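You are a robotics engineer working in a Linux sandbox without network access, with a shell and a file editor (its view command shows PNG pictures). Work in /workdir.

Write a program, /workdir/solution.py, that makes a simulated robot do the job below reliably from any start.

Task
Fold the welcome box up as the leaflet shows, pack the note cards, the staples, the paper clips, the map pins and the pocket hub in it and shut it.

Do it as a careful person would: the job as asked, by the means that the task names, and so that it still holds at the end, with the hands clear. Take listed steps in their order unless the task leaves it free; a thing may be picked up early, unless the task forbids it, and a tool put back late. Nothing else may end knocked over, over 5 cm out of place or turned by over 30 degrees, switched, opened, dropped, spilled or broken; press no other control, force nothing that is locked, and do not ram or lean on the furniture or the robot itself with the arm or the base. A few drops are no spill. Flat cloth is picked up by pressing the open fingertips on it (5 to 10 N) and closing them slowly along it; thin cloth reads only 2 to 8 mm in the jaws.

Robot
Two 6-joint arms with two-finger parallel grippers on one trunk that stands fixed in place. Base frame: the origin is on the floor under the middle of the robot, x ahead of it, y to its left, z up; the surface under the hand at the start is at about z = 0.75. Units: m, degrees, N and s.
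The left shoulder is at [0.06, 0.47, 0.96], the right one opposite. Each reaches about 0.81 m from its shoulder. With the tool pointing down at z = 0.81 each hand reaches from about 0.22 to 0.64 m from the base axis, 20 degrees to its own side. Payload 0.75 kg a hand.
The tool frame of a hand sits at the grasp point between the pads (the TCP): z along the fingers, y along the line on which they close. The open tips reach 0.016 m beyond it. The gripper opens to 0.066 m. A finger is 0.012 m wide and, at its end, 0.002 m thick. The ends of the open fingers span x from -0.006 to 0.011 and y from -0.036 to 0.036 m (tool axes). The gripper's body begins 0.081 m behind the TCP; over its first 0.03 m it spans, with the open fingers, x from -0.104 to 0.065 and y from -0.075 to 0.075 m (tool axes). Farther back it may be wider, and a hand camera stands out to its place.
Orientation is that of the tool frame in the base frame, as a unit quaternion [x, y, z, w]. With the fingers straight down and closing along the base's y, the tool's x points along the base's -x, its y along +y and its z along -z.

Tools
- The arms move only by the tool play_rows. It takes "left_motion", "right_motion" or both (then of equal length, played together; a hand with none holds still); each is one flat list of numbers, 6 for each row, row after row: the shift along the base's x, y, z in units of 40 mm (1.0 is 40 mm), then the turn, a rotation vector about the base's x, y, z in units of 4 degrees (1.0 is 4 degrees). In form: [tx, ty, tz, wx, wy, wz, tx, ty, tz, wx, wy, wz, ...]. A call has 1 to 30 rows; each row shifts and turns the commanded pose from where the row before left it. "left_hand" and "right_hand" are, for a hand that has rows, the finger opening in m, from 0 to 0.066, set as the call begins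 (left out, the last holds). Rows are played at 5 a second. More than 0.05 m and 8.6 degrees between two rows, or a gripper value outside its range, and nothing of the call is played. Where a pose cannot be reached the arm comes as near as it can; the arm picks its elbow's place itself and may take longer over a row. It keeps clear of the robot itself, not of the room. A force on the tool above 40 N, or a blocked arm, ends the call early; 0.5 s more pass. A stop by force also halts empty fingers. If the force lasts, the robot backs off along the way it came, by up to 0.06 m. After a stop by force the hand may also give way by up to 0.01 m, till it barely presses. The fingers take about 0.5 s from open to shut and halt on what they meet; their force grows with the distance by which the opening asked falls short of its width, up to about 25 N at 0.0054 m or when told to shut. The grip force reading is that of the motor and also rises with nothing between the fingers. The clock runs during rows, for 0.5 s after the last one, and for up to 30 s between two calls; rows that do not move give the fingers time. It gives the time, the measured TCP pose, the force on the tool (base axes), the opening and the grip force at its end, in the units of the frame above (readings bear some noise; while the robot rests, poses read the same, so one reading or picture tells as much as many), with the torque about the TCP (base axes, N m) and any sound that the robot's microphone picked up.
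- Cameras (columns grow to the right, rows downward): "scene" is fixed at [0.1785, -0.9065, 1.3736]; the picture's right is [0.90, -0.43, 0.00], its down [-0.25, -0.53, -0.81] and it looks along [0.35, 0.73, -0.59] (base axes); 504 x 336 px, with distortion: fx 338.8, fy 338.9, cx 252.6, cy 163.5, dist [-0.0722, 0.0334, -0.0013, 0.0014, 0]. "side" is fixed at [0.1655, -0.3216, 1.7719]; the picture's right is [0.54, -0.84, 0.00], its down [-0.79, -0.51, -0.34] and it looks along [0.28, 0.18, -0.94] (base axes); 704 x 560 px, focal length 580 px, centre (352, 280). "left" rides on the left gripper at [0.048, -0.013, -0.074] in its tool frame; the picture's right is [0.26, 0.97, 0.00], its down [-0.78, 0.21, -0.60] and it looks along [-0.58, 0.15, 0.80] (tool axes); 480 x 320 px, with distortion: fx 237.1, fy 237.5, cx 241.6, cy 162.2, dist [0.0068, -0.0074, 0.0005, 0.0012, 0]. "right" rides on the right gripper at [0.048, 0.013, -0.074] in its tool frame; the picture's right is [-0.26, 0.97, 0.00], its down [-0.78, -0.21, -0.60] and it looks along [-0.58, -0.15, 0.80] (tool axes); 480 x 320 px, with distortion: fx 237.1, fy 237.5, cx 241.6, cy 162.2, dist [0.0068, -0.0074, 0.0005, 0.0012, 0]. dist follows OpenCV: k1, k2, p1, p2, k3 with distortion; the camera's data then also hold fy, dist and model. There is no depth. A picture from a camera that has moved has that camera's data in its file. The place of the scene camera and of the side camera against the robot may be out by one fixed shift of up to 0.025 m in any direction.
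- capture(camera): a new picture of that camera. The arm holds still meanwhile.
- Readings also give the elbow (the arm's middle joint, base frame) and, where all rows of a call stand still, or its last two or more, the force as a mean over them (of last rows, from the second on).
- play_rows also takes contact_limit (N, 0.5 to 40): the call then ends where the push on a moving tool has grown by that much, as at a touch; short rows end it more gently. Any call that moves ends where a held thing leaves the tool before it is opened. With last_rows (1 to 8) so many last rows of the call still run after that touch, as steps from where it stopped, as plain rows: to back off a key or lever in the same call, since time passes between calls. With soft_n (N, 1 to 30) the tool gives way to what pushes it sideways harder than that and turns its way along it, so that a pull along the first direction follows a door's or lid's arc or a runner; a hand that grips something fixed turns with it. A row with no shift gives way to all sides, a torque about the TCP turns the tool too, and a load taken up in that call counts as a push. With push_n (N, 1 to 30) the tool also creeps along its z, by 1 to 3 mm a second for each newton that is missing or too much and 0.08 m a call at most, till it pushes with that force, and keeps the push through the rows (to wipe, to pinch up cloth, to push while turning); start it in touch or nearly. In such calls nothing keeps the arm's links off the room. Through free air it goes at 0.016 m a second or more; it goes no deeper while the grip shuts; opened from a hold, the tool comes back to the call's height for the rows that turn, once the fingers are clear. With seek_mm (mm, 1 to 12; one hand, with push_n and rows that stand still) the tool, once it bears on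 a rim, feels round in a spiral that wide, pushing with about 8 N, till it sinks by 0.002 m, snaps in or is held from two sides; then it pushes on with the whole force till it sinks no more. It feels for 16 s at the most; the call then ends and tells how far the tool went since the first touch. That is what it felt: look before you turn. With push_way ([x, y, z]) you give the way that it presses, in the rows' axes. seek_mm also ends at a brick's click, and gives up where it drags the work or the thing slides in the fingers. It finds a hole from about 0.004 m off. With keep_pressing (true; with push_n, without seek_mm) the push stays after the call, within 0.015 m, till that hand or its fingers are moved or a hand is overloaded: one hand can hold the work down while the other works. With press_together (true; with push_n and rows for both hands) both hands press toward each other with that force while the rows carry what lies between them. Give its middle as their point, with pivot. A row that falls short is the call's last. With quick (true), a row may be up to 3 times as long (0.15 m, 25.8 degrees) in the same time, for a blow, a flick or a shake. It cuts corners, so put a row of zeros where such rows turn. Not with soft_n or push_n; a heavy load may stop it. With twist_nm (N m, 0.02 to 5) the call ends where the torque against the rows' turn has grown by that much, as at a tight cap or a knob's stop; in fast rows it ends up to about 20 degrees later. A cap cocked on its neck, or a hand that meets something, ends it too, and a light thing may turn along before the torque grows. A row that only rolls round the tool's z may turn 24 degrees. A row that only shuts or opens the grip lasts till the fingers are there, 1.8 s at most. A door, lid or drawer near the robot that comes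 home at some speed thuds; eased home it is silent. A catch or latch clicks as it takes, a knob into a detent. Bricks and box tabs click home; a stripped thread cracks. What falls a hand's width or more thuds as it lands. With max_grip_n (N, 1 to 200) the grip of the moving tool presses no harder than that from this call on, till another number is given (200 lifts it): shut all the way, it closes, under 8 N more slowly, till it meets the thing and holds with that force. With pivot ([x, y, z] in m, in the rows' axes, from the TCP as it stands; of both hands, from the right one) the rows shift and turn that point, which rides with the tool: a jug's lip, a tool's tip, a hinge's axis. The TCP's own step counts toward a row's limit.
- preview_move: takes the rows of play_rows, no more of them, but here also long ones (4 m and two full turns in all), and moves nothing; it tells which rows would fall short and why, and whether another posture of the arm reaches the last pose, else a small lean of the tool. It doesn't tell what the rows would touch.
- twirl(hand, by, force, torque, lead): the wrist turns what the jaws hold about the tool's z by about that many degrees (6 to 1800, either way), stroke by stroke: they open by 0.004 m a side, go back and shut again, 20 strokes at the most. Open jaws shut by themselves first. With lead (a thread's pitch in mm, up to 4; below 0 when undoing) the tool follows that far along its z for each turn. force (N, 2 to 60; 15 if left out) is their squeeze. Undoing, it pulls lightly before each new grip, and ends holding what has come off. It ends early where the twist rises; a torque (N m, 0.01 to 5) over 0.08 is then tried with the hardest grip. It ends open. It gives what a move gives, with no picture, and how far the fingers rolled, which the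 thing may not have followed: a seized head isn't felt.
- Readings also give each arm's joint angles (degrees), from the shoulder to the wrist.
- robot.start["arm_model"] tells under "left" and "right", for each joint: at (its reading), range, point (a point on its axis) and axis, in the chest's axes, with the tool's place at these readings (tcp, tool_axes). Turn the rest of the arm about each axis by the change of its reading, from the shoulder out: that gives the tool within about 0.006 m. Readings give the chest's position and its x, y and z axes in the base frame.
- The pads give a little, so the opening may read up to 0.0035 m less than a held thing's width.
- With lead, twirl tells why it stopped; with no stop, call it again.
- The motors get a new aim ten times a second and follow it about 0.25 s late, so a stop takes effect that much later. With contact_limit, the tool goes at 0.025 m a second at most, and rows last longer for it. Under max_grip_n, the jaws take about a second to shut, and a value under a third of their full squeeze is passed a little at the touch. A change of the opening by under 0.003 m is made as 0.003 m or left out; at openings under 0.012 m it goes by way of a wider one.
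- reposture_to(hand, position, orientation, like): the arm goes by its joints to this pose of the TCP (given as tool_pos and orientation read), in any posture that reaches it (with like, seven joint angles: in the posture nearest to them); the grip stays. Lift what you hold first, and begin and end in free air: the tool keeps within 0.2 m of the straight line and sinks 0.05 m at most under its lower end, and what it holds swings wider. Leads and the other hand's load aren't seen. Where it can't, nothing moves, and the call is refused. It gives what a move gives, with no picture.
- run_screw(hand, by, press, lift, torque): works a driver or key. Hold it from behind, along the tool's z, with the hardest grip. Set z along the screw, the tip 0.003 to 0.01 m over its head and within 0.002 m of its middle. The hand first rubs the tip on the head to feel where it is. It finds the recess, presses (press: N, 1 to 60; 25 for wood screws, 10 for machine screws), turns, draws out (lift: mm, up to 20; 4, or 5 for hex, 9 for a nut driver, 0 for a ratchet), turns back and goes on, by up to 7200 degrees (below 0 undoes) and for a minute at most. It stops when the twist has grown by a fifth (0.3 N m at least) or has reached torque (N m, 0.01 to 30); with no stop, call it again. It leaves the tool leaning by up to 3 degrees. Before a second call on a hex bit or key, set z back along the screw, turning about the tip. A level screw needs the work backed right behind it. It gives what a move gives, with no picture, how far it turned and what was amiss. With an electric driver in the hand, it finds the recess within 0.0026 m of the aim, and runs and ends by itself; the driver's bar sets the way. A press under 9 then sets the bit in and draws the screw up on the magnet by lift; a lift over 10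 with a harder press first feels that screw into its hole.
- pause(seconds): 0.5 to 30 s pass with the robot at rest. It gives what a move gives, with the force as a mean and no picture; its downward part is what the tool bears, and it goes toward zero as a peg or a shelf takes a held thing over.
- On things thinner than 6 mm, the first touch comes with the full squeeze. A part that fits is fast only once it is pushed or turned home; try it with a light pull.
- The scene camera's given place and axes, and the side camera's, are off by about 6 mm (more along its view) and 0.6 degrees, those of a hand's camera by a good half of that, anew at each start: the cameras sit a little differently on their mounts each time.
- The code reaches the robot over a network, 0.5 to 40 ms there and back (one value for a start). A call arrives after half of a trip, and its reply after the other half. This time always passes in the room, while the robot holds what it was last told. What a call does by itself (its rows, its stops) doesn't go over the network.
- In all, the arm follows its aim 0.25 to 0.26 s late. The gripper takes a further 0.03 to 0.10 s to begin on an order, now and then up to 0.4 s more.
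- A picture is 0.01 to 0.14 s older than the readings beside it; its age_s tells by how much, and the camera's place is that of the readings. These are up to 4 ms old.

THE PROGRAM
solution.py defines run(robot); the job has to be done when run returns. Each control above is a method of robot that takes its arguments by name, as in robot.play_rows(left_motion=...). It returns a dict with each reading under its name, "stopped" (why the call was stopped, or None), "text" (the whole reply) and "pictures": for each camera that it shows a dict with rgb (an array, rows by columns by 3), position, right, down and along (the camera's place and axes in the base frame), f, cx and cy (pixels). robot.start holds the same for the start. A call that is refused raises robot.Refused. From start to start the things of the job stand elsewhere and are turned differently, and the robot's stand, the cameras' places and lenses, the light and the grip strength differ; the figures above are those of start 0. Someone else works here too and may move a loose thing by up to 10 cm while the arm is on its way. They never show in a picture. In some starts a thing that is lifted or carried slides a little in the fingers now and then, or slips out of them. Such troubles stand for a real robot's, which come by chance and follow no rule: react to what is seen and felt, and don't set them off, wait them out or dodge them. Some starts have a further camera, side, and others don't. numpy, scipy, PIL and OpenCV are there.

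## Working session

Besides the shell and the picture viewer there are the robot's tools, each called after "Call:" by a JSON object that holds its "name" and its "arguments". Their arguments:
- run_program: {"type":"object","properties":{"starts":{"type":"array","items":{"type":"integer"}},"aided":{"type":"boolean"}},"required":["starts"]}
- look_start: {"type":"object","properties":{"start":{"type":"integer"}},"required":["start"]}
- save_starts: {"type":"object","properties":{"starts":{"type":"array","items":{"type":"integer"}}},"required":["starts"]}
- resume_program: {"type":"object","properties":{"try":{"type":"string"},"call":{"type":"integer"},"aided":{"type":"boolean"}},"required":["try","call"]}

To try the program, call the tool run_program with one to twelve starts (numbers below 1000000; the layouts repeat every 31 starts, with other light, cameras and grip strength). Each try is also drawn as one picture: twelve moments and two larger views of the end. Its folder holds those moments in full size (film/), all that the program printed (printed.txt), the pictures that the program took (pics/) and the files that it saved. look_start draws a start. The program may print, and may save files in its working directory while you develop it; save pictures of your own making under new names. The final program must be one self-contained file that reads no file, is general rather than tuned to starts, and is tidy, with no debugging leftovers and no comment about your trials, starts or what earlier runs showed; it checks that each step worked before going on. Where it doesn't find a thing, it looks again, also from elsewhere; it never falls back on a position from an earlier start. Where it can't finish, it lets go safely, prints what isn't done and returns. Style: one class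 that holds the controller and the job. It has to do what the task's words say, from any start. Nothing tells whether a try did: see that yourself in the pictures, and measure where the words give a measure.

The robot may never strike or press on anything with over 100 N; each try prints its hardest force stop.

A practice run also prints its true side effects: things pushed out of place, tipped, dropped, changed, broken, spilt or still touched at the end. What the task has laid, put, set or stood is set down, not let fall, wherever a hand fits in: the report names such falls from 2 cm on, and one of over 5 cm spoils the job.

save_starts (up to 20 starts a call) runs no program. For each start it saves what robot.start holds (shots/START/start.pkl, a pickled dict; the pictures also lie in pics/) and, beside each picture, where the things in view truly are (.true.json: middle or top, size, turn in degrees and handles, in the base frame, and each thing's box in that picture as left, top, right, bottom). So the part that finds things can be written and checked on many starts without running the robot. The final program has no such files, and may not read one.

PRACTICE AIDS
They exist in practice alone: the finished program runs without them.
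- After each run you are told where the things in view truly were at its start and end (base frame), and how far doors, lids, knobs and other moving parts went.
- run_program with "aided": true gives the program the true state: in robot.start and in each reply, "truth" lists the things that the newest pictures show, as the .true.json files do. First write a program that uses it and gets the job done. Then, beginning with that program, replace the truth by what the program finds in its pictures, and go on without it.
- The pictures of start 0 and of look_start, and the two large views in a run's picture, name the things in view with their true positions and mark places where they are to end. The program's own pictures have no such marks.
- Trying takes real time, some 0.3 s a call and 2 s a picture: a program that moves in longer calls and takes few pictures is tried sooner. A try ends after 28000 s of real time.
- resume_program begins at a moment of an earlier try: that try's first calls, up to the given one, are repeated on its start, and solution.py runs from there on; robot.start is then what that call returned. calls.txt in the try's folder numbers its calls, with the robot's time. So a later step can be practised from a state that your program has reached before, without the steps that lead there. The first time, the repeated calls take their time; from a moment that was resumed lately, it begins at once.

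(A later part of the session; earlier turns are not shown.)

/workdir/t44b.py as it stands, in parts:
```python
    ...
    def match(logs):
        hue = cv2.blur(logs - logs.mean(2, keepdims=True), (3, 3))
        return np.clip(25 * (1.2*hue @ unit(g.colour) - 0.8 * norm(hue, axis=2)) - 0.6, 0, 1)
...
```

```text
truly, at the start (base frame, m): welcome box middle [0.455, -0.127, 0.751], turned 150.0 degrees; note cards middle [0.58, 0.339, 0.763], turned 10.0 degrees; welcome box inside top [0.454, -0.129, 0.753], turned 150.0 degrees; staples middle [0.563, 0.251, 0.762], turned 95.0 degrees; paper clips middle [0.628, 0.26, 0.764], turned 100.0 degrees; map pins middle [0.57, 0.154, 0.764], turned 93.0 degrees; pocket hub middle [0.637, 0.164, 0.762], turned 99.0 degrees; welcome box right side middle [0.346, -0.064, 0.751], turned to 0.0 degrees (shut 90.0, open 0.0); welcome box right back ear middle [0.294, -0.156, 0.751], turned to 0.0 degrees (shut 90.0, open 0.0); welcome box right front ear middle [0.4, 0.029, 0.751], turned to -0.0 degrees (shut 90.0, open 0.0); welcome box back wall middle [0.402, -0.219, 0.751], turned to -0.0 degrees (shut 90.0, open 0.0); welcome box right lid wing middle [0.251, -0.251, 0.751], turned to 0.0 degrees (shut 90.0, open 0.0); welcome box front wall middle [0.508, -0.036, 0.751], turned to -0.0 degrees (shut 90.0, open 0.0); welcome box wall top middle [0.522, -0.012, 0.751], turned to -0.0 degrees (shut 90.0, open 0.0); welcome box lid middle [0.352, -0.306, 0.751], turned to 0.0 degrees (shut 90.0, open 0.0); welcome box inner wall middle [0.535, 0.011, 0.751], turned to -0.0 degrees (shut 90.0, open 0.0)
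truly, at the end (base frame, m): welcome box middle [0.401, 0.029, 0.751], turned -180.0 degrees; note cards middle [0.399, 0.018, 0.762], turned -90.0 degrees; staples middle [0.346, 0.056, 0.761], turned 89.0 degrees; paper clips middle [0.455, 0.055, 0.763], turned 88.0 degrees; map pins middle [0.346, -0.011, 0.763], turned 92.0 degrees; pocket hub middle [0.457, -0.007, 0.761], turned 90.0 degrees; welcome box wall top middle [0.401, 0.107, 0.8], turned to 89.4 degrees (shut 90.0, open 0.0); welcome box front wall middle [0.401, 0.111, 0.776], turned to 89.4 degrees (shut 90.0, open 0.0); welcome box inner wall middle [0.401, 0.104, 0.776], turned to 89.8 degrees (shut 90.0, open 0.0); welcome box lid flap middle [0.401, 0.099, 0.78], turned to 87.0 degrees (shut 90.0, open 0.0); goods tray middle [0.592, 0.245, 0.754], turned 6.0 degrees; welcome box left front ear middle [0.473, 0.107, 0.775], turned to 89.6 degrees (shut 90.0, open 0.0); welcome box right back ear middle [0.328, -0.049, 0.775], turned to 90.7 degrees (shut 90.0, open 0.0); welcome box back wall middle [0.401, -0.054, 0.776], turned to 87.5 degrees (shut 90.0, open 0.0); welcome box right side middle [0.3, 0.029, 0.776], turned to 91.5 degrees (shut 90.0, open 0.0); welcome box right lid wing middle [0.306, 0.025, 0.781], turned to 96.0 degrees (shut 90.0, open 0.0)
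truly, parts that move: welcome box right side turns from 90 (shut) to 0 (open) degrees: 0 at the start, 0 to 156.6 on the way, 91.5 at the end; welcome box right back ear turns from 90 (shut) to 0 (open) degrees: 0 at the start, -67.1 to 154.5 on the way, 90.7 at the end; welcome box right front ear turns from 90 (shut) to 0 (open) degrees: -0 at the start, -67.1 to 147.4 on the way, 89.6 at the end; welcome box back wall turns from 90 (shut) to 0 (open) degrees: -0 at the start, -3.9 to 90.6 on the way, 87.5 at the end; welcome box right lid wing turns from 90 (shut) to 0 (open) degrees: 0 at the start, 0 to 163.4 on the way, 96 at the end; welcome box front wall turns from 90 (shut) to 0 (open) degrees: -0 at the start, -1.9 to 91.1 on the way, 89.4 at the end; welcome box wall top turns from 90 (shut) to 0 (open) degrees: -0 at the start, -0 to 97 on the way, 89.4 at the end; welcome box lid turns from 90 (shut) to 0 (open) degrees: 0 at the start, -1.3 to 92.6 on the way, 92.6 at the end

start 323: the program ran to its end; ended at 1972 s after 967 calls; force stops 0; side effects: none; picture: runs/131_start323/film.png
truly, at the start (base frame, m): welcome box middle [0.406, -0.247, 0.751], turned -177.0 degrees; note cards middle [0.486, 0.177, 0.763], turned 30.0 degrees; welcome box inside top [0.407, -0.249, 0.753], turned -177.0 degrees; staples middle [0.5, 0.088, 0.762], turned 115.0 degrees; paper clips middle [0.558, 0.12, 0.764], turned 120.0 degrees; map pins middle [0.54, 0.0, 0.764], turned 113.0 degrees; pocket hub middle [0.6, 0.032, 0.762], turned 119.0 degrees; welcome box back wall middle [0.412, -0.353, 0.751], turned to -0.0 degrees (shut 90.0, open 0.0); welcome box left side middle [0.532, -0.24, 0.751], turned to 0.0 degrees (shut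 90.0, open 0.0); welcome box left back ear middle [0.537, -0.345, 0.751], turned to 0.0 degrees (shut 90.0, open 0.0); welcome box front wall middle [0.401, -0.141, 0.751], turned to -0.0 degrees (shut 90.0, open 0.0); welcome box right side middle [0.281, -0.254, 0.751], turned to 0.0 degrees (shut 90.0, open 0.0); welcome box right back ear middle [0.287, -0.359, 0.751], turned to 0.0 degrees (shut 90.0, open 0.0); welcome box wall top middle [0.399, -0.114, 0.751], turned to -0.0 degrees (shut 90.0, open 0.0); welcome box left front ear middle [0.526, -0.133, 0.751], turned to -0.0 degrees (shut 90.0, open 0.0); welcome box lid middle [0.418, -0.453, 0.751], turned to 0.0 degrees (shut 90.0, open 0.0)
truly, at the end (base frame, m): welcome box middle [0.345, -0.089, 0.751], turned -175.0 degrees; note cards middle [0.344, -0.098, 0.762], turned -86.0 degrees; welcome box inside top [0.345, -0.091, 0.753], turned -175.0 degrees; staples middle [0.289, -0.069, 0.761], turned 93.0 degrees; paper clips middle [0.395, -0.06, 0.763], turned 93.0 degrees; map pins middle [0.296, -0.137, 0.763], turned 94.0 degrees; pocket hub middle [0.404, -0.124, 0.761], turned 95.0 degrees; welcome box back wall middle [0.352, -0.172, 0.776], turned to 87.4 degrees (shut 90.0, open 0.0); welcome box right back ear middle [0.278, -0.173, 0.775], turned to 90.6 degrees (shut 90.0, open 0.0); welcome box left back ear middle [0.425, -0.161, 0.775], turned to 90.7 degrees (shut 90.0, open 0.0); welcome box lid middle [0.346, -0.096, 0.8], turned to 92.3 degrees (shut 90.0, open 0.0); welcome box right lid wing middle [0.251, -0.101, 0.782], turned to 97.4 degrees (shut 90.0, open 0.0); welcome box right side middle [0.245, -0.097, 0.776], turned to 91.6 degrees (shut 90.0, open 0.0); box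 leaflet middle [0.702, -0.433, 0.883], turned -105.0 degrees; welcome box left side middle [0.446, -0.081, 0.776], turned to 91.6 degrees (shut 90.0, open 0.0); goods tray middle [0.532, 0.091, 0.754], turned 27.0 degrees
truly, parts that move: welcome box back wall turns from 90 (shut) to 0 (open) degrees: -0 at the start, -1.1 to 90.6 on the way, 87.4 at the end; welcome box left side turns from 90 (shut) to 0 (open) degrees: 0 at the start, 0 to 155.2 on the way, 91.6 at the end; welcome box left back ear turns from 90 (shut) to 0 (open) degrees: 0 at the start, -63 to 153.5 on the way, 90.7 at the end; welcome box front wall turns from 90 (shut) to 0 (open) degrees: -0 at the start, -2.5 to 90.8 on the way, 89.4 at the end; welcome box right side turns from 90 (shut) to 0 (open) degrees: 0 at the start, 0 to 157.1 on the way, 91.6 at the end; welcome box right back ear turns from 90 (shut) to 0 (open) degrees: 0 at the start, -69.9 to 154.6 on the way, 90.6 at the end; welcome box wall top turns from 90 (shut) to 0 (open) degrees: -0 at the start, -0 to 98.8 on the way, 93.6 at the end; welcome box left front ear turns from 90 (shut) to 0 (open) degrees: -0 at the start, -63.1 to 147.5 on the way, 89.6 at the end

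start 324: the program ran to its end; ended at 1912 s after 958 calls; force stops 0; side effects: none; picture: runs/131_start324/film.png
truly, at the start (base frame, m): welcome box middle [0.388, -0.194, 0.751], turned 155.0 degrees; note cards middle [0.56, 0.324, 0.763], turned 20.0 degrees; welcome box inside top [0.388, -0.196, 0.753], turned 155.0 degrees; staples middle [0.558, 0.233, 0.762], turned 105.0 degrees; paper clips middle [0.621, 0.254, 0.764], turned 110.0 degrees; map pins middle [0.583, 0.139, 0.764], turned 103.0 degrees; pocket hub middle [0.647, 0.161, 0.762], turned 109.0 degrees; goods tray middle [0.589, 0.23, 0.754], turned 17.0 degrees; welcome box right side middle [0.274, -0.142, 0.751], turned to 0.0 degrees (shut 90.0, open 0.0); welcome box right front ear middle [0.319, -0.044, 0.751], turned to -0.0 degrees (shut 90.0, open 0.0); welcome box right back ear middle [0.23, -0.237, 0.751], turned to 0.0 degrees (shut 90.0, open 0.0); welcome box front wall middle [0.433, -0.098, 0.751], turned to -0.0 degrees (shut 90.0, open 0.0); welcome box wall top middle [0.444, -0.073, 0.751], turned to -0.0 degrees (shut 90.0, open 0.0); welcome box inner wall middle [0.455, -0.049, 0.751], turned to -0.0 degrees (shut 90.0, open 0.0); welcome box back wall middle [0.344, -0.29, 0.751], turned to -0.0 degrees (shut 90.0, open 0.0); welcome box right lid wing middle [0.196, -0.336, 0.751], turned to 0.0 degrees (shut 90.0, open 0.0)
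truly, at the end (base frame, m): welcome box middle [0.396, -0.006, 0.751], turned -175.0 degrees; note cards middle [0.396, -0.014, 0.762], turned -85.0 degrees; welcome box inside top [0.396, -0.008, 0.753], turned -175.0 degrees; staples middle [0.338, 0.014, 0.761], turned 95.0 degrees; paper clips middle [0.45, 0.022, 0.763], turned 96.0 degrees; map pins middle [0.345, -0.048, 0.763], turned 97.0 degrees; pocket hub middle [0.455, -0.037, 0.761], turned 97.0 degrees; goods tray middle [0.589, 0.229, 0.754], turned 17.0 degrees; welcome box back wall middle [0.403, -0.088, 0.776], turned to 87.4 degrees (shut 90.0, open 0.0); welcome box wall top middle [0.389, 0.072, 0.799], turned to 92.2 degrees (shut 90.0, open 0.0); box leaflet middle [0.702, -0.294, 0.883], turned -90.0 degrees; welcome box front wall middle [0.389, 0.075, 0.776], turned to 89.4 degrees (shut 90.0, open 0.0); welcome box right front ear middle [0.317, 0.066, 0.775], turned to 89.6 degrees (shut 90.0, open 0.0); welcome box inner wall middle [0.389, 0.068, 0.776], turned to 86.9 degrees (shut 90.0, open 0.0); welcome box lid flap middle [0.39, 0.064, 0.78], turned to 87.3 degrees (shut 90.0, open 0.0); welcome box left front ear middle [0.461, 0.078, 0.775], turned to 89.6 degrees (shut 90.0, open 0.0)
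truly, parts that move: welcome box right side turns from 90 (shut) to 0 (open) degrees: 0 at the start, 0 to 155.5 on the way, 91.4 at the end; welcome box right front ear turns from 90 (shut) to 0 (open) degrees: -0 at the start, -63.9 to 145.5 on the way, 89.6 at the end; welcome box right back ear turns from 90 (shut) to 0 (open) degrees: 0 at the start, -63.9 to 153.8 on the way, 90.7 at the end; welcome box front wall turns from 90 (shut) to 0 (open) degrees: -0 at the start, -5.5 to 90.7 on the way, 89.4 at the end; welcome box wall top turns from 90 (shut) to 0 (open) degrees: -0 at the start, -0 to 98.7 on the way, 92.2 at the end; welcome box inner wall turns from 90 (shut) to 0 (open) degrees: -0 at the start, -1.2 to 109.2 on the way, 86.9 at the end; welcome box back wall turns from 90 (shut) to 0 (open) degrees: -0 at the start, -0.7 to 90.6 on the way, 87.4 at the end; welcome box right lid wing turns from 90 (shut) to 0 (open) degrees: 0 at the start, 0 to 164 on the way, 96.3 at the end

start 325: the program ran to its end; ended at 1942 s after 981 calls; force stops 0; side effects: none; picture: runs/131_start325/film.png
truly, at the start (base frame, m): welcome box middle [0.349, -0.087, 0.751], turned -179.0 degrees; note cards middle [0.477, 0.352, 0.763], turned -9.0 degrees; welcome box inside top [0.349, -0.089, 0.753], turned -179.0 degrees; staples middle [0.431, 0.274, 0.762], turned 76.0 degrees; paper clips middle [0.496, 0.262, 0.764], turned 81.0 degrees; map pins middle [0.407, 0.18, 0.764], turned 74.0 degrees; pocket hub middle [0.474, 0.167, 0.762], turned 80.0 degrees; goods tray middle [0.456, 0.256, 0.754], turned -12.0 degrees; welcome box right side middle [0.223, -0.09, 0.751], turned to 0.0 degrees (shut 90.0, open 0.0);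 welcome box right front ear middle [0.221, 0.018, 0.751], turned to -0.0 degrees (shut 90.0, open 0.0); welcome box front wall middle [0.347, 0.019, 0.751], turned to -0.0 degrees (shut 90.0, open 0.0); welcome box wall top middle [0.346, 0.046, 0.751], turned to -0.0 degrees (shut 90.0, open 0.0); welcome box inner wall middle [0.345, 0.073, 0.751], turned to -0.0 degrees (shut 90.0, open 0.0); welcome box right back ear middle [0.226, -0.195, 0.751], turned to 0.0 degrees (shut 90.0, open 0.0); welcome box back wall middle [0.351, -0.193, 0.751], turned to -0.0 degrees (shut 90.0, open 0.0); welcome box left side middle [0.474, -0.085, 0.751], turned to 0.0 degrees (shut 90.0, open 0.0)
truly, at the end (base frame, m): welcome box middle [0.405, 0.011, 0.751], turned -179.0 degrees; note cards middle [0.402, -0.001, 0.762], turned -89.0 degrees; welcome box inside top [0.405, 0.009, 0.753], turned -179.0 degrees; staples middle [0.347, 0.036, 0.761], turned 90.0 degrees; paper clips middle [0.457, 0.04, 0.763], turned 91.0 degrees; map pins middle [0.348, -0.032, 0.763], turned 94.0 degrees; pocket hub middle [0.461, -0.029, 0.761], turned 91.0 degrees; goods tray middle [0.458, 0.261, 0.754], turned -11.0 degrees; welcome box wall top middle [0.403, 0.09, 0.799], turned to 91.6 degrees (shut 90.0, open 0.0); welcome box right front ear middle [0.331, 0.088, 0.775], turned to 89.6 degrees (shut 90.0, open 0.0); welcome box front wall middle [0.403, 0.093, 0.776], turned to 89.4 degrees (shut 90.0, open 0.0); welcome box lid flap middle [0.403, 0.081, 0.784], turned to 88.2 degrees (shut 90.0, open 0.0); welcome box inner wall middle [0.403, 0.086, 0.776], turned to 87.6 degrees (shut 90.0, open 0.0); welcome box right back ear middle [0.332, -0.069, 0.775], turned to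 90.5 degrees (shut 90.0, open 0.0); welcome box left front ear middle [0.475, 0.091, 0.776], turned to 89.6 degrees (shut 90.0, open 0.0); welcome box back wall middle [0.406, -0.072, 0.776], turned to 87.3 degrees (shut 90.0, open 0.0)
truly, parts that move: welcome box right side turns from 90 (shut) to 0 (open) degrees: 0 at the start, 0 to 151.4 on the way, 91.3 at the end; welcome box right front ear turns from 90 (shut) to 0 (open) degrees: -0 at the start, -47.7 to 147.1 on the way, 89.6 at the end; welcome box front wall turns from 90 (shut) to 0 (open) degrees: -0 at the start, -2.1 to 90.8 on the way, 89.4 at the end; welcome box wall top turns from 90 (shut) to 0 (open) degrees: -0 at the start, -0 to 98.8 on the way, 91.6 at the end; welcome box inner wall turns from 90 (shut) to 0 (open) degrees: -0 at the start, -1 to 108.9 on the way, 87.6 at the end; welcome box right back ear turns from 90 (shut) to 0 (open) degrees: 0 at the start, -47.6 to 154.3 on the way, 90.5 at the end; welcome box back wall turns from 90 (shut) to 0 (open) degrees: -0 at the start, -1.9 to 90.6 on the way, 87.3 at the end; welcome box left side turns from 90 (shut) to 0 (open) degrees: 0 at the start, 0 to 153 on the way, 89.5 at the end

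start 326: the program ran to its end; ended at 2057 s after 1021 calls; force stops 0; side effects: none; picture: runs/131_start326/film.png
truly, at the start (base frame, m): welcome box middle [0.389, -0.136, 0.751], turned 178.0 degrees; note cards middle [0.576, 0.111, 0.763], turned -161.0 degrees; welcome box inside top [0.389, -0.138, 0.753], turned 178.0 degrees; staples middle [0.579, 0.202, 0.762], turned -76.0 degrees; paper clips middle [0.516, 0.182, 0.764], turned -71.0 degrees; map pins middle [0.556, 0.296, 0.764], turned -78.0 degrees; pocket hub middle [0.491, 0.275, 0.762], turned -72.0 degrees; goods tray middle [0.548, 0.206, 0.754], turned -164.0 degrees; welcome box right side middle [0.264, -0.132, 0.751], turned to 0.0 degrees (shut 90.0, open 0.0); welcome box right front ear middle [0.267, -0.025, 0.751], turned to -0.0 degrees (shut 90.0, open 0.0); welcome box inner wall middle [0.394, 0.024, 0.751], turned to -0.0 degrees (shut 90.0, open 0.0); welcome box wall top middle [0.393, -0.003, 0.751], turned to -0.0 degrees (shut 90.0, open 0.0); welcome box front wall middle [0.392, -0.03, 0.751], turned to -0.0 degrees (shut 90.0, open 0.0); welcome box right back ear middle [0.261, -0.237, 0.751], turned to 0.0 degrees (shut 90.0, open 0.0); welcome box back wall middle [0.386, -0.242, 0.751], turned to -0.0 degrees (shut 90.0, open 0.0); welcome box left front ear middle [0.518, -0.032, 0.751], turned to -0.0 degrees (shut 90.0, open 0.0)
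truly, at the end (base frame, m): welcome box middle [0.396, -0.041, 0.751], turned -169.0 degrees; note cards middle [0.395, -0.047, 0.762], turned 101.0 degrees; staples middle [0.336, -0.028, 0.761], turned -82.0 degrees; paper clips middle [0.445, -0.001, 0.763], turned -75.0 degrees; map pins middle [0.354, -0.096, 0.763], turned -79.0 degrees; pocket hub middle [0.457, -0.067, 0.761], turned -78.0 degrees; welcome box right back ear middle [0.339, -0.132, 0.775], turned to 89.6 degrees (shut 90.0, open 0.0); welcome box back wall middle [0.412, -0.122, 0.776], turned to 87.2 degrees (shut 90.0, open 0.0); goods tray middle [0.548, 0.206, 0.754], turned -164.0 degrees; welcome box left back ear middle [0.484, -0.103, 0.775], turned to 89.8 degrees (shut 90.0, open 0.0); welcome box right lid wing middle [0.303, -0.063, 0.784], turned to 96.1 degrees (shut 90.0, open 0.0); welcome box right side middle [0.297, -0.061, 0.776], turned to 91.6 degrees (shut 90.0, open 0.0); welcome box lid middle [0.397, -0.048, 0.802], turned to 90.7 degrees (shut 90.0, open 0.0); welcome box wall top middle [0.381, 0.036, 0.799], turned to 92.1 degrees (shut 90.0, open 0.0); welcome box front wall middle [0.38, 0.039, 0.776], turned to 89.4 degrees (shut 90.0, open 0.0); welcome box left front ear middle [0.451, 0.05, 0.775], turned to 89.6 degrees (shut 90.0, open 0.0)
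truly, parts that move: welcome box right side turns from 90 (shut) to 0 (open) degrees: 0 at the start, 0 to 149.7 on the way, 91.6 at the end; welcome box right front ear turns from 90 (shut) to 0 (open) degrees: -0 at the start, -40.7 to 146.3 on the way, 89.6 at the end; welcome box inner wall turns from 90 (shut) to 0 (open) degrees: -0 at the start, -1 to 109.3 on the way, 87.1 at the end; welcome box wall top turns from 90 (shut) to 0 (open) degrees: -0 at the start, -0.1 to 98.7 on the way, 92.1 at the end; welcome box front wall turns from 90 (shut) to 0 (open) degrees: -0 at the start, -3.7 to 90.7 on the way, 89.4 at the end; welcome box right back ear turns from 90 (shut) to 0 (open) degrees: 0 at the start, -40.7 to 153 on the way, 89.6 at the end; welcome box back wall turns from 90 (shut) to 0 (open) degrees: -0 at the start, -1 to 90.6 on the way, 87.2 at the end; welcome box left front ear turns from 90 (shut) to 0 (open) degrees: -0 at the start, -63.7 to 147.3 on the way, 89.6 at the end

start 327: the program ran to its end; ended at 1966 s after 961 calls; force stops 0; side effects: none; picture: runs/131_start327/film.png
truly, at the start (base frame, m): welcome box middle [0.42, -0.274, 0.751], turned -8.0 degrees; note cards middle [0.579, 0.179, 0.763], turned -97.0 degrees; welcome box inside top [0.42, -0.272, 0.753], turned -8.0 degrees; staples middle [0.499, 0.221, 0.762], turned -12.0 degrees; paper clips middle [0.49, 0.156, 0.764], turned -7.0 degrees; map pins middle [0.404, 0.241, 0.764], turned -14.0 degrees; pocket hub middle [0.395, 0.174, 0.762], turned -8.0 degrees; welcome box left back ear middle [0.31, -0.152, 0.751], turned to 0.0 degrees (shut 90.0, open 0.0); welcome box left lid wing middle [0.334, -0.051, 0.751], turned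 to 0.0 degrees (shut 90.0, open 0.0); welcome box left side middle [0.295, -0.256, 0.751], turned to 0.0 degrees (shut 90.0, open 0.0); welcome box back wall middle [0.434, -0.169, 0.751], turned to -0.0 degrees (shut 90.0, open 0.0); welcome box lid middle [0.448, -0.07, 0.751], turned to 0.0 degrees (shut 90.0, open 0.0); goods tray middle [0.483, 0.196, 0.754], turned -100.0 degrees; welcome box lid flap middle [0.462, 0.025, 0.751], turned to 0.0 degrees (shut 90.0, open 0.0); welcome box left front ear middle [0.28, -0.363, 0.751], turned to -0.0 degrees (shut 90.0, open 0.0); welcome box right back ear middle [0.558, -0.187, 0.751], turned to 0.0 degrees (shut 90.0, open 0.0)
truly, at the end (base frame, m): welcome box middle [0.402, -0.02, 0.751], turned -173.0 degrees; note cards middle [0.401, -0.035, 0.762], turned -84.0 degrees; welcome box inside top [0.402, -0.022, 0.753], turned -173.0 degrees; staples middle [0.342, -0.001, 0.761], turned -85.0 degrees; paper clips middle [0.453, 0.012, 0.763], turned -80.0 degrees; map pins middle [0.352, -0.067, 0.763], turned 97.0 degrees; pocket hub middle [0.462, -0.052, 0.761], turned 97.0 degrees; goods tray middle [0.483, 0.196, 0.754], turned -100.0 degrees; welcome box right back ear middle [0.338, -0.107, 0.775], turned to 90.6 degrees (shut 90.0, open 0.0); welcome box back wall middle [0.412, -0.102, 0.776], turned to 87.3 degrees (shut 90.0, open 0.0); welcome box wall top middle [0.392, 0.058, 0.8], turned to 90.4 degrees (shut 90.0, open 0.0); welcome box front wall middle [0.392, 0.061, 0.776], turned to 89.4 degrees (shut 90.0, open 0.0); welcome box lid flap middle [0.393, 0.05, 0.785], turned to 88.5 degrees (shut 90.0, open 0.0); welcome box inner wall middle [0.393, 0.054, 0.776], turned to 88.7 degrees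 (shut 90.0, open 0.0); welcome box left back ear middle [0.485, -0.088, 0.775], turned to 90.5 degrees (shut 90.0, open 0.0); welcome box right front ear middle [0.321, 0.049, 0.775], turned to 89.6 degrees (shut 90.0, open 0.0)
truly, parts that move: welcome box left back ear turns from 90 (shut) to 0 (open) degrees: 0 at the start, -48.5 to 154.5 on the way, 90.5 at the end; welcome box left lid wing turns from 90 (shut) to 0 (open) degrees: 0 at the start, 0 to 163.4 on the way, 96.6 at the end; welcome box left side turns from 90 (shut) to 0 (open) degrees: 0 at the start, 0 to 151.6 on the way, 91.5 at the end; welcome box back wall turns from 90 (shut) to 0 (open) degrees: -0 at the start, -2 to 90.6 on the way, 87.3 at the end; welcome box lid turns from 90 (shut) to 0 (open) degrees: 0 at the start, -1.7 to 91 on the way, 90.8 at the end; welcome box lid flap turns from 90 (shut) to 0 (open) degrees: 0 at the start, 0 to 118 on the way, 88.5 at the end; welcome box left front ear turns from 90 (shut) to 0 (open) degrees: -0 at the start, -48.5 to 147.2 on the way, 89.6 at the end; welcome box right back ear turns from 90 (shut) to 0 (open) degrees: 0 at the start, -65.4 to 154.8 on the way, 90.6 at the end
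```

```bash
cd /workdir; for d in runs/131_*; do echo $d $(wc -c < $d/printed.txt) $(head -c 200 $d/printed.txt); done; ls runs/131_start311 runs/131_start311/film; grep -c . runs/131_start311/calls.txt; tail -3 runs/131_start311/calls.txt | cut -c1-300
```

```text
runs/131_start311 0
runs/131_start313 0
runs/131_start314 0
runs/131_start319 0
runs/131_start320 0
runs/131_start321 0
runs/131_start322 0
runs/131_start323 0
runs/131_start324 0
runs/131_start325 0
runs/131_start326 0
runs/131_start327 0
runs/131_start311:
calls.txt
film
film.png
pics
printed.txt
solution.py

runs/131_start311/film:
00_0s.png
01_57s.png
02_117s.png
03_188s.png
04_298s.png
05_460s.png
06_710s.png
07_926s.png
08_1142s.png
09_1335s.png
10_1653s.png
11_1955s.png
961
959 1947.2 s capture
960 1952.2 s play_rows
961 1955.3 s play_rows
```

View /workdir/runs/131_start320/film.png

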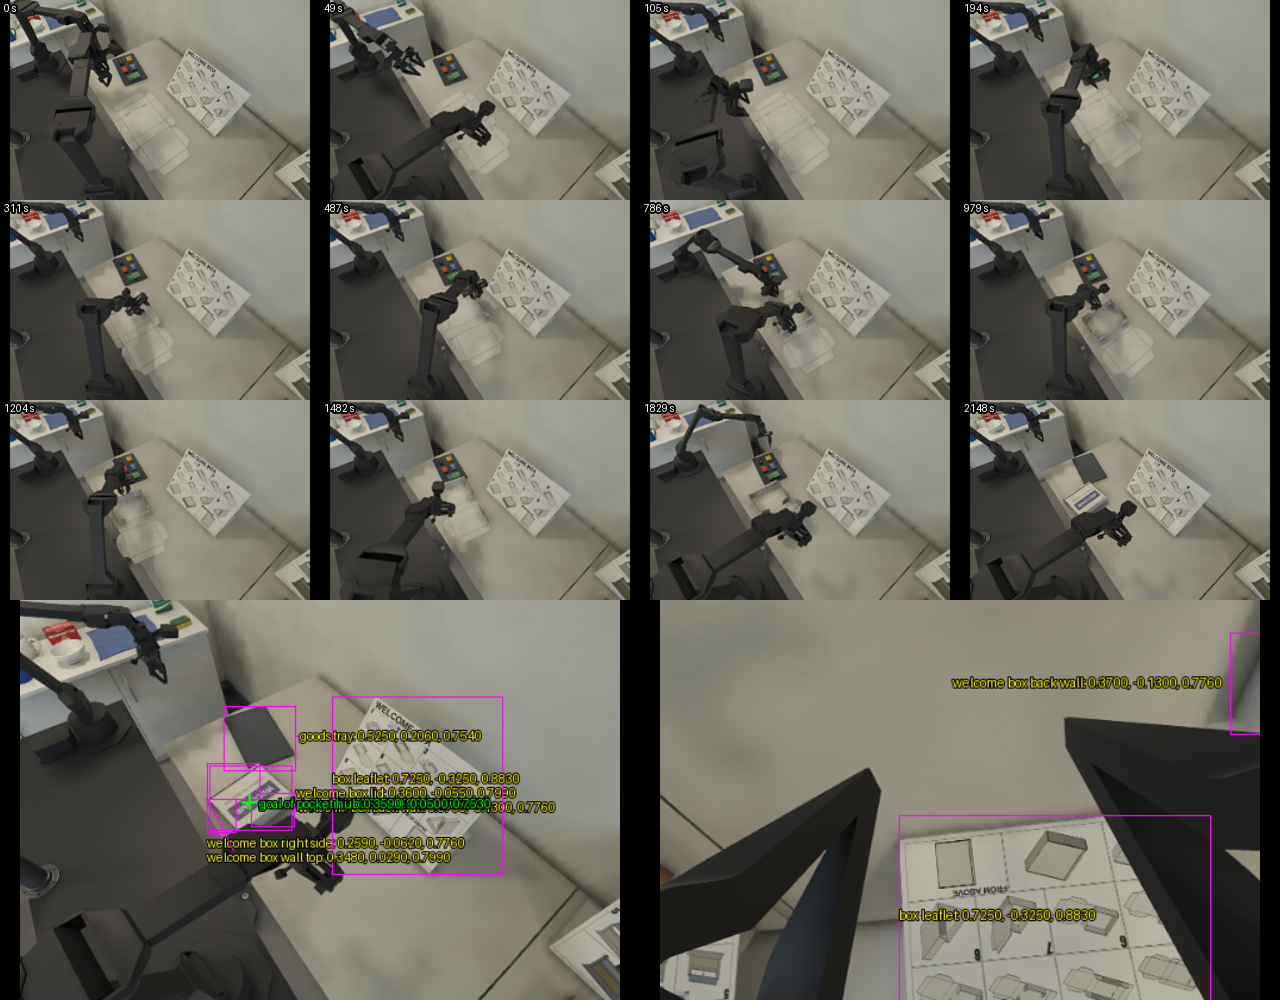

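```bash
cd /workdir && python3 - <<'E'
import glob,cv2,numpy as np,re,os
ims=[]
for d in sorted(glob.glob('runs/131_*')):
    f=sorted(glob.glob(d+'/pics/*.png'),key=lambda p:int(re.match(r'\d+',os.path.basename(p)).group()))
    print(d,len(f),[os.path.basename(x) for x in f[-3:]])
    im=cv2.resize(cv2.imread(f[-1]),(480,320)); cv2.putText(im,d[-3:],(5,20),0,.7,(0,255,255),2); ims.append(im)
cv2.imwrite('v/a.png',np.vstack([np.hstack(ims[i:i+3]) for i in range(0,12,3)]))
E
```

```text
runs/131_start311 100 ['977_right.png', '1020_left.png', '1022_right.png']
runs/131_start313 98 ['1021_left.png', '1062_left.png', '1064_right.png']
runs/131_start314 95 ['948_left.png', '989_left.png', '991_right.png']
runs/131_start319 104 ['1032_left.png', '1075_left.png', '1077_right.png']
runs/131_start320 112 ['1090_right.png', '1133_left.png', '1135_right.png']
runs/131_start321 97 ['981_left.png', '1023_left.png', '1025_right.png']
runs/131_start322 108 ['1032_left.png', '1073_left.png', '1076_right.png']
runs/131_start323 98 ['983_left.png', '1025_left.png', '1027_right.png']
runs/131_start324 97 ['975_left.png', '1017_left.png', '1019_right.png']
runs/131_start325 101 ['997_left.png', '1039_left.png', '1041_right.png']
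runs/131_start326 108 ['1038_left.png', '1081_left.png', '1083_right.png']
runs/131_start327 98 ['977_left.png', '1020_left.png', '1022_right.png']
```

View /workdir/v/a.png

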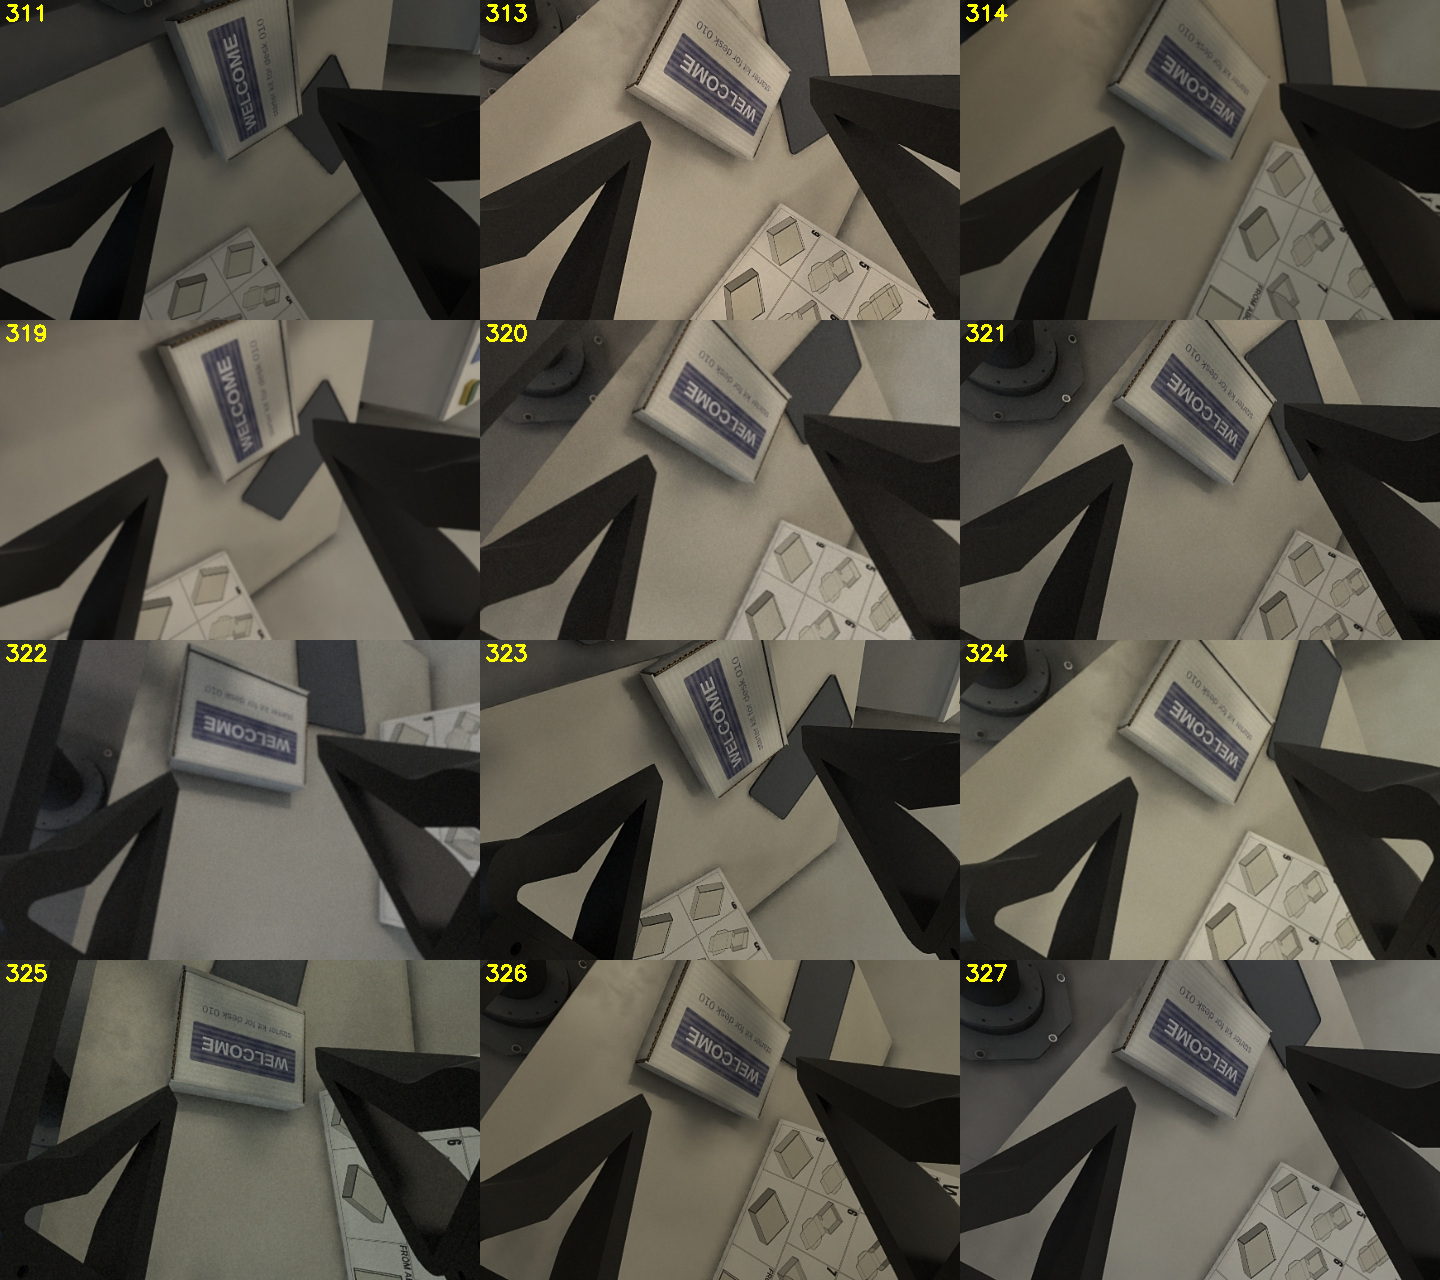

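Call:
{"name": "run_program", "arguments": {"starts": [328,329,330,331,332,333,334,335,336,337,338,339], "aided": false}}

```text
start 328: the program ran to its end; ended at 2142 s after 1096 calls; force stops 0; side effects: none; picture: runs/132_start328/film.png
truly, at the start (base frame, m): welcome box middle [0.338, -0.164, 0.751], turned -178.0 degrees; note cards middle [0.526, 0.102, 0.763], turned -126.0 degrees; welcome box inside top [0.338, -0.166, 0.753], turned -178.0 degrees; staples middle [0.477, 0.178, 0.762], turned -41.0 degrees; paper clips middle [0.437, 0.126, 0.764], turned -36.0 degrees; map pins middle [0.404, 0.243, 0.764], turned -43.0 degrees; pocket hub middle [0.363, 0.189, 0.762], turned -37.0 degrees; welcome box front wall middle [0.334, -0.059, 0.751], turned to -0.0 degrees (shut 90.0, open 0.0); welcome box wall top middle [0.333, -0.031, 0.751], turned to -0.0 degrees (shut 90.0, open 0.0); welcome box right front ear middle [0.209, -0.062, 0.751], turned to -0.0 degrees (shut 90.0, open 0.0); welcome box inner wall middle [0.332, -0.004, 0.751], turned to 0.0 degrees (shut 90.0, open 0.0); goods tray middle [0.45, 0.164, 0.754], turned -129.0 degrees; welcome box right side middle [0.213, -0.169, 0.751], turned to 0.0 degrees (shut 90.0, open 0.0); welcome box left front ear middle [0.46, -0.052, 0.751], turned to -0.0 degrees (shut 90.0, open 0.0); welcome box left side middle [0.464, -0.16, 0.751], turned to 0.0 degrees (shut 90.0, open 0.0); welcome box back wall middle [0.342, -0.27, 0.751], turned to -0.0 degrees (shut 90.0, open 0.0)
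truly, at the end (base frame, m): welcome box middle [0.376, -0.054, 0.751], turned -175.0 degrees; note cards middle [0.374, -0.06, 0.762], turned -87.0 degrees; staples middle [0.317, -0.033, 0.761], turned -86.0 degrees; paper clips middle [0.428, -0.024, 0.763], turned -86.0 degrees; map pins middle [0.323, -0.102, 0.763], turned -88.0 degrees; pocket hub middle [0.433, -0.088, 0.761], turned 95.0 degrees; welcome box right back ear middle [0.308, -0.138, 0.775], turned to 90.8 degrees (shut 90.0, open 0.0); welcome box back wall middle [0.382, -0.137, 0.776], turned to 87.2 degrees (shut 90.0, open 0.0); goods tray middle [0.456, 0.173, 0.754], turned -127.0 degrees; welcome box left back ear middle [0.456, -0.126, 0.775], turned to 90.4 degrees (shut 90.0, open 0.0); welcome box lid middle [0.376, -0.061, 0.803], turned to 89.8 degrees (shut 90.0, open 0.0); welcome box right lid wing middle [0.281, -0.065, 0.785], turned to 96.1 degrees (shut 90.0, open 0.0); welcome box right side middle [0.275, -0.062, 0.776], turned to 91.6 degrees (shut 90.0, open 0.0); welcome box left lid wing middle [0.47, -0.05, 0.785], turned to 96.4 degrees (shut 90.0, open 0.0); welcome box wall top middle [0.369, 0.024, 0.8], turned to 90.0 degrees (shut 90.0, open 0.0); welcome box left side middle [0.476, -0.046, 0.776], turned to 91.0 degrees (shut 90.0, open 0.0)
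truly, parts that move: welcome box front wall turns from 90 (shut) to 0 (open) degrees: -0 at the start, -4.5 to 90.7 on the way, 89.4 at the end; welcome box wall top turns from 90 (shut) to 0 (open) degrees: -0 at the start, -0.1 to 98.2 on the way, 90 at the end; welcome box right front ear turns from 90 (shut) to 0 (open) degrees: -0 at the start, -47.6 to 146.7 on the way, 89.6 at the end; welcome box inner wall turns from 90 (shut) to 0 (open) degrees: 0 at the start, 0 to 109.8 on the way, 89.2 at the end; welcome box right side turns from 90 (shut) to 0 (open) degrees: 0 at the start, 0 to 151.3 on the way, 91.6 at the end; welcome box left front ear turns from 90 (shut) to 0 (open) degrees: -0 at the start, -55.8 to 147.2 on the way, 89.6 at the end; welcome box left side turns from 90 (shut) to 0 (open) degrees: 0 at the start, -0.1 to 155.5 on the way, 91 at the end; welcome box back wall turns from 90 (shut) to 0 (open) degrees: -0 at the start, -1.1 to 90.6 on the way, 87.2 at the end

start 329: the program ran to its end; ended at 2239 s after 1115 calls; force stops 0; side effects: none; picture: runs/132_start329/film.png
truly, at the start (base frame, m): welcome box middle [0.393, -0.211, 0.751], turned -173.0 degrees; note cards middle [0.71, 0.206, 0.763], turned -55.0 degrees; welcome box inside top [0.393, -0.212, 0.753], turned -173.0 degrees; staples middle [0.622, 0.185, 0.762], turned 30.0 degrees; paper clips middle [0.658, 0.13, 0.764], turned 35.0 degrees; map pins middle [0.537, 0.138, 0.764], turned 28.0 degrees; pocket hub middle [0.574, 0.081, 0.762], turned 34.0 degrees; welcome box front wall middle [0.381, -0.105, 0.751], turned to -0.0 degrees (shut 90.0, open 0.0); welcome box wall top middle [0.377, -0.078, 0.751], turned to -0.0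 degrees (shut 90.0, open 0.0); welcome box inner wall middle [0.374, -0.052, 0.751], turned to -0.0 degrees (shut 90.0, open 0.0); welcome box right front ear middle [0.256, -0.118, 0.751], turned to -0.0 degrees (shut 90.0, open 0.0); welcome box right side middle [0.268, -0.225, 0.751], turned to 0.0 degrees (shut 90.0, open 0.0); welcome box left front ear middle [0.505, -0.089, 0.751], turned to -0.0 degrees (shut 90.0, open 0.0); welcome box left side middle [0.518, -0.196, 0.751], turned to 0.0 degrees (shut 90.0, open 0.0); welcome box back wall middle [0.405, -0.316, 0.751], turned to -0.0 degrees (shut 90.0, open 0.0); welcome box right back ear middle [0.28, -0.33, 0.751], turned to 0.0 degrees (shut 90.0, open 0.0)
truly, at the end (base frame, m): welcome box middle [0.315, 0.099, 0.751], turned 177.0 degrees; note cards middle [0.316, 0.079, 0.762], turned -81.0 degrees; welcome box inside top [0.314, 0.097, 0.753], turned 177.0 degrees; staples middle [0.257, 0.126, 0.761], turned -91.0 degrees; paper clips middle [0.383, 0.124, 0.763], turned -91.0 degrees; map pins middle [0.257, 0.059, 0.763], turned -92.0 degrees; pocket hub middle [0.378, 0.057, 0.761], turned 89.0 degrees; welcome box wall top middle [0.318, 0.177, 0.8], turned to 89.9 degrees (shut 90.0, open 0.0); welcome box front wall middle [0.319, 0.181, 0.776], turned to 89.4 degrees (shut 90.0, open 0.0); welcome box inner wall middle [0.318, 0.174, 0.776], turned to 89.2 degrees (shut 90.0, open 0.0); welcome box lid flap middle [0.318, 0.169, 0.779], turned to 86.8 degrees (shut 90.0, open 0.0); welcome box right front ear middle [0.247, 0.181, 0.775], turned to 89.6 degrees (shut 90.0, open 0.0); welcome box left front ear middle [0.39, 0.174, 0.775], turned to 89.6 degrees (shut 90.0, open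 0.0); welcome box lid middle [0.314, 0.092, 0.799], turned to 92.8 degrees (shut 90.0, open 0.0); box leaflet middle [0.684, -0.36, 0.883], turned -96.0 degrees; welcome box right lid wing middle [0.22, 0.1, 0.781], turned to 97.4 degrees (shut 90.0, open 0.0)
truly, parts that move: welcome box front wall turns from 90 (shut) to 0 (open) degrees: -0 at the start, -4.4 to 90.7 on the way, 89.4 at the end; welcome box wall top turns from 90 (shut) to 0 (open) degrees: -0 at the start, -0 to 98.9 on the way, 89.9 at the end; welcome box inner wall turns from 90 (shut) to 0 (open) degrees: -0 at the start, -0.6 to 109.3 on the way, 89.2 at the end; welcome box right front ear turns from 90 (shut) to 0 (open) degrees: -0 at the start, -24.9 to 147 on the way, 89.6 at the end; welcome box right side turns from 90 (shut) to 0 (open) degrees: 0 at the start, 0 to 146.7 on the way, 91.5 at the end; welcome box left front ear turns from 90 (shut) to 0 (open) degrees: -0 at the start, -68.6 to 147.2 on the way, 89.6 at the end; welcome box left side turns from 90 (shut) to 0 (open) degrees: 0 at the start, 0 to 157.1 on the way, 91.6 at the end; welcome box back wall turns from 90 (shut) to 0 (open) degrees: -0 at the start, -2.2 to 90.6 on the way, 87.5 at the end

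start 330: the program ran to its end; ended at 2264 s after 1105 calls; force stops 0; side effects: none; picture: runs/132_start330/film.png
truly, at the start (base frame, m): welcome box middle [0.481, -0.191, 0.751], turned 179.0 degrees; note cards middle [0.42, 0.151, 0.763], turned 70.0 degrees; welcome box inside top [0.481, -0.193, 0.753], turned 179.0 degrees; staples middle [0.489, 0.092, 0.762], turned 155.0 degrees; paper clips middle [0.512, 0.154, 0.764], turned 160.0 degrees; map pins middle [0.577, 0.051, 0.764], turned 153.0 degrees; pocket hub middle [0.601, 0.115, 0.762], turned 159.0 degrees; welcome box right side middle [0.356, -0.188, 0.751], turned to 0.0 degrees (shut 90.0, open 0.0); welcome box right front ear middle [0.359, -0.081, 0.751], turned to -0.0 degrees (shut 90.0, open 0.0); welcome box right back ear middle [0.354, -0.293, 0.751], turned to 0.0 degrees (shut 90.0, open 0.0); welcome box front wall middle [0.484, -0.085, 0.751], turned to -0.0 degrees (shut 90.0, open 0.0); welcome box wall top middle [0.485, -0.058, 0.751], turned to -0.0 degrees (shut 90.0, open 0.0); welcome box inner wall middle [0.485, -0.031, 0.751], turned to -0.0 degrees (shut 90.0, open 0.0); welcome box back wall middle [0.479, -0.297, 0.751], turned to -0.0 degrees (shut 90.0, open 0.0); welcome box right lid wing middle [0.361, -0.398, 0.751], turned to 0.0 degrees (shut 90.0, open 0.0); goods tray middle [0.51, 0.113, 0.754], turned 67.0 degrees
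truly, at the end (base frame, m): welcome box middle [0.368, -0.057, 0.751], turned 179.0 degrees; note cards middle [0.366, -0.069, 0.762], turned 88.0 degrees; welcome box inside top [0.368, -0.059, 0.753], turned 179.0 degrees; staples middle [0.312, -0.03, 0.761], turned 87.0 degrees; paper clips middle [0.424, -0.03, 0.772], turned 87.0 degrees; map pins middle [0.316, -0.101, 0.763], turned 88.0 degrees; pocket hub middle [0.423, -0.089, 0.761], turned 89.0 degrees; welcome box back wall middle [0.366, -0.14, 0.776], turned to 87.4 degrees (shut 90.0, open 0.0); welcome box right back ear middle [0.293, -0.134, 0.775], turned to 89.7 degrees (shut 90.0, open 0.0); welcome box left back ear middle [0.441, -0.137, 0.775], turned to 89.9 degrees (shut 90.0, open 0.0); welcome box lid middle [0.368, -0.064, 0.8], turned to 92.4 degrees (shut 90.0, open 0.0); welcome box right lid wing middle [0.273, -0.059, 0.781], turned to 97.9 degrees (shut 90.0, open 0.0); welcome box right side middle [0.267, -0.055, 0.776], turned to 91.6 degrees (shut 90.0, open 0.0); goods tray middle [0.511, 0.114, 0.754], turned 68.0 degrees; welcome box left lid wing middle [0.464, -0.063, 0.781], turned to 94.1 degrees (shut 90.0, open 0.0); welcome box left side middle [0.469, -0.059, 0.776], turned to 90.9 degrees (shut 90.0, open 0.0)
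truly, parts that move: welcome box right side turns from 90 (shut) to 0 (open) degrees: 0 at the start, 0 to 156.6 on the way, 91.6 at the end; welcome box right front ear turns from 90 (shut) to 0 (open) degrees: -0 at the start, -66.7 to 148.4 on the way, 89.6 at the end; welcome box right back ear turns from 90 (shut) to 0 (open) degrees: 0 at the start, -66.7 to 153.8 on the way, 89.7 at the end; welcome box front wall turns from 90 (shut) to 0 (open) degrees: -0 at the start, -4.1 to 90.9 on the way, 89.4 at the end; welcome box wall top turns from 90 (shut) to 0 (open) degrees: -0 at the start, -0.1 to 98.8 on the way, 92.6 at the end; welcome box inner wall turns from 90 (shut) to 0 (open) degrees: -0 at the start, -1.1 to 110.3 on the way, 86.6 at the end; welcome box back wall turns from 90 (shut) to 0 (open) degrees: -0 at the start, -0.9 to 90.6 on the way, 87.4 at the end; welcome box right lid wing turns from 90 (shut) to 0 (open) degrees: 0 at the start, 0 to 165.2 on the way, 97.9 at the end

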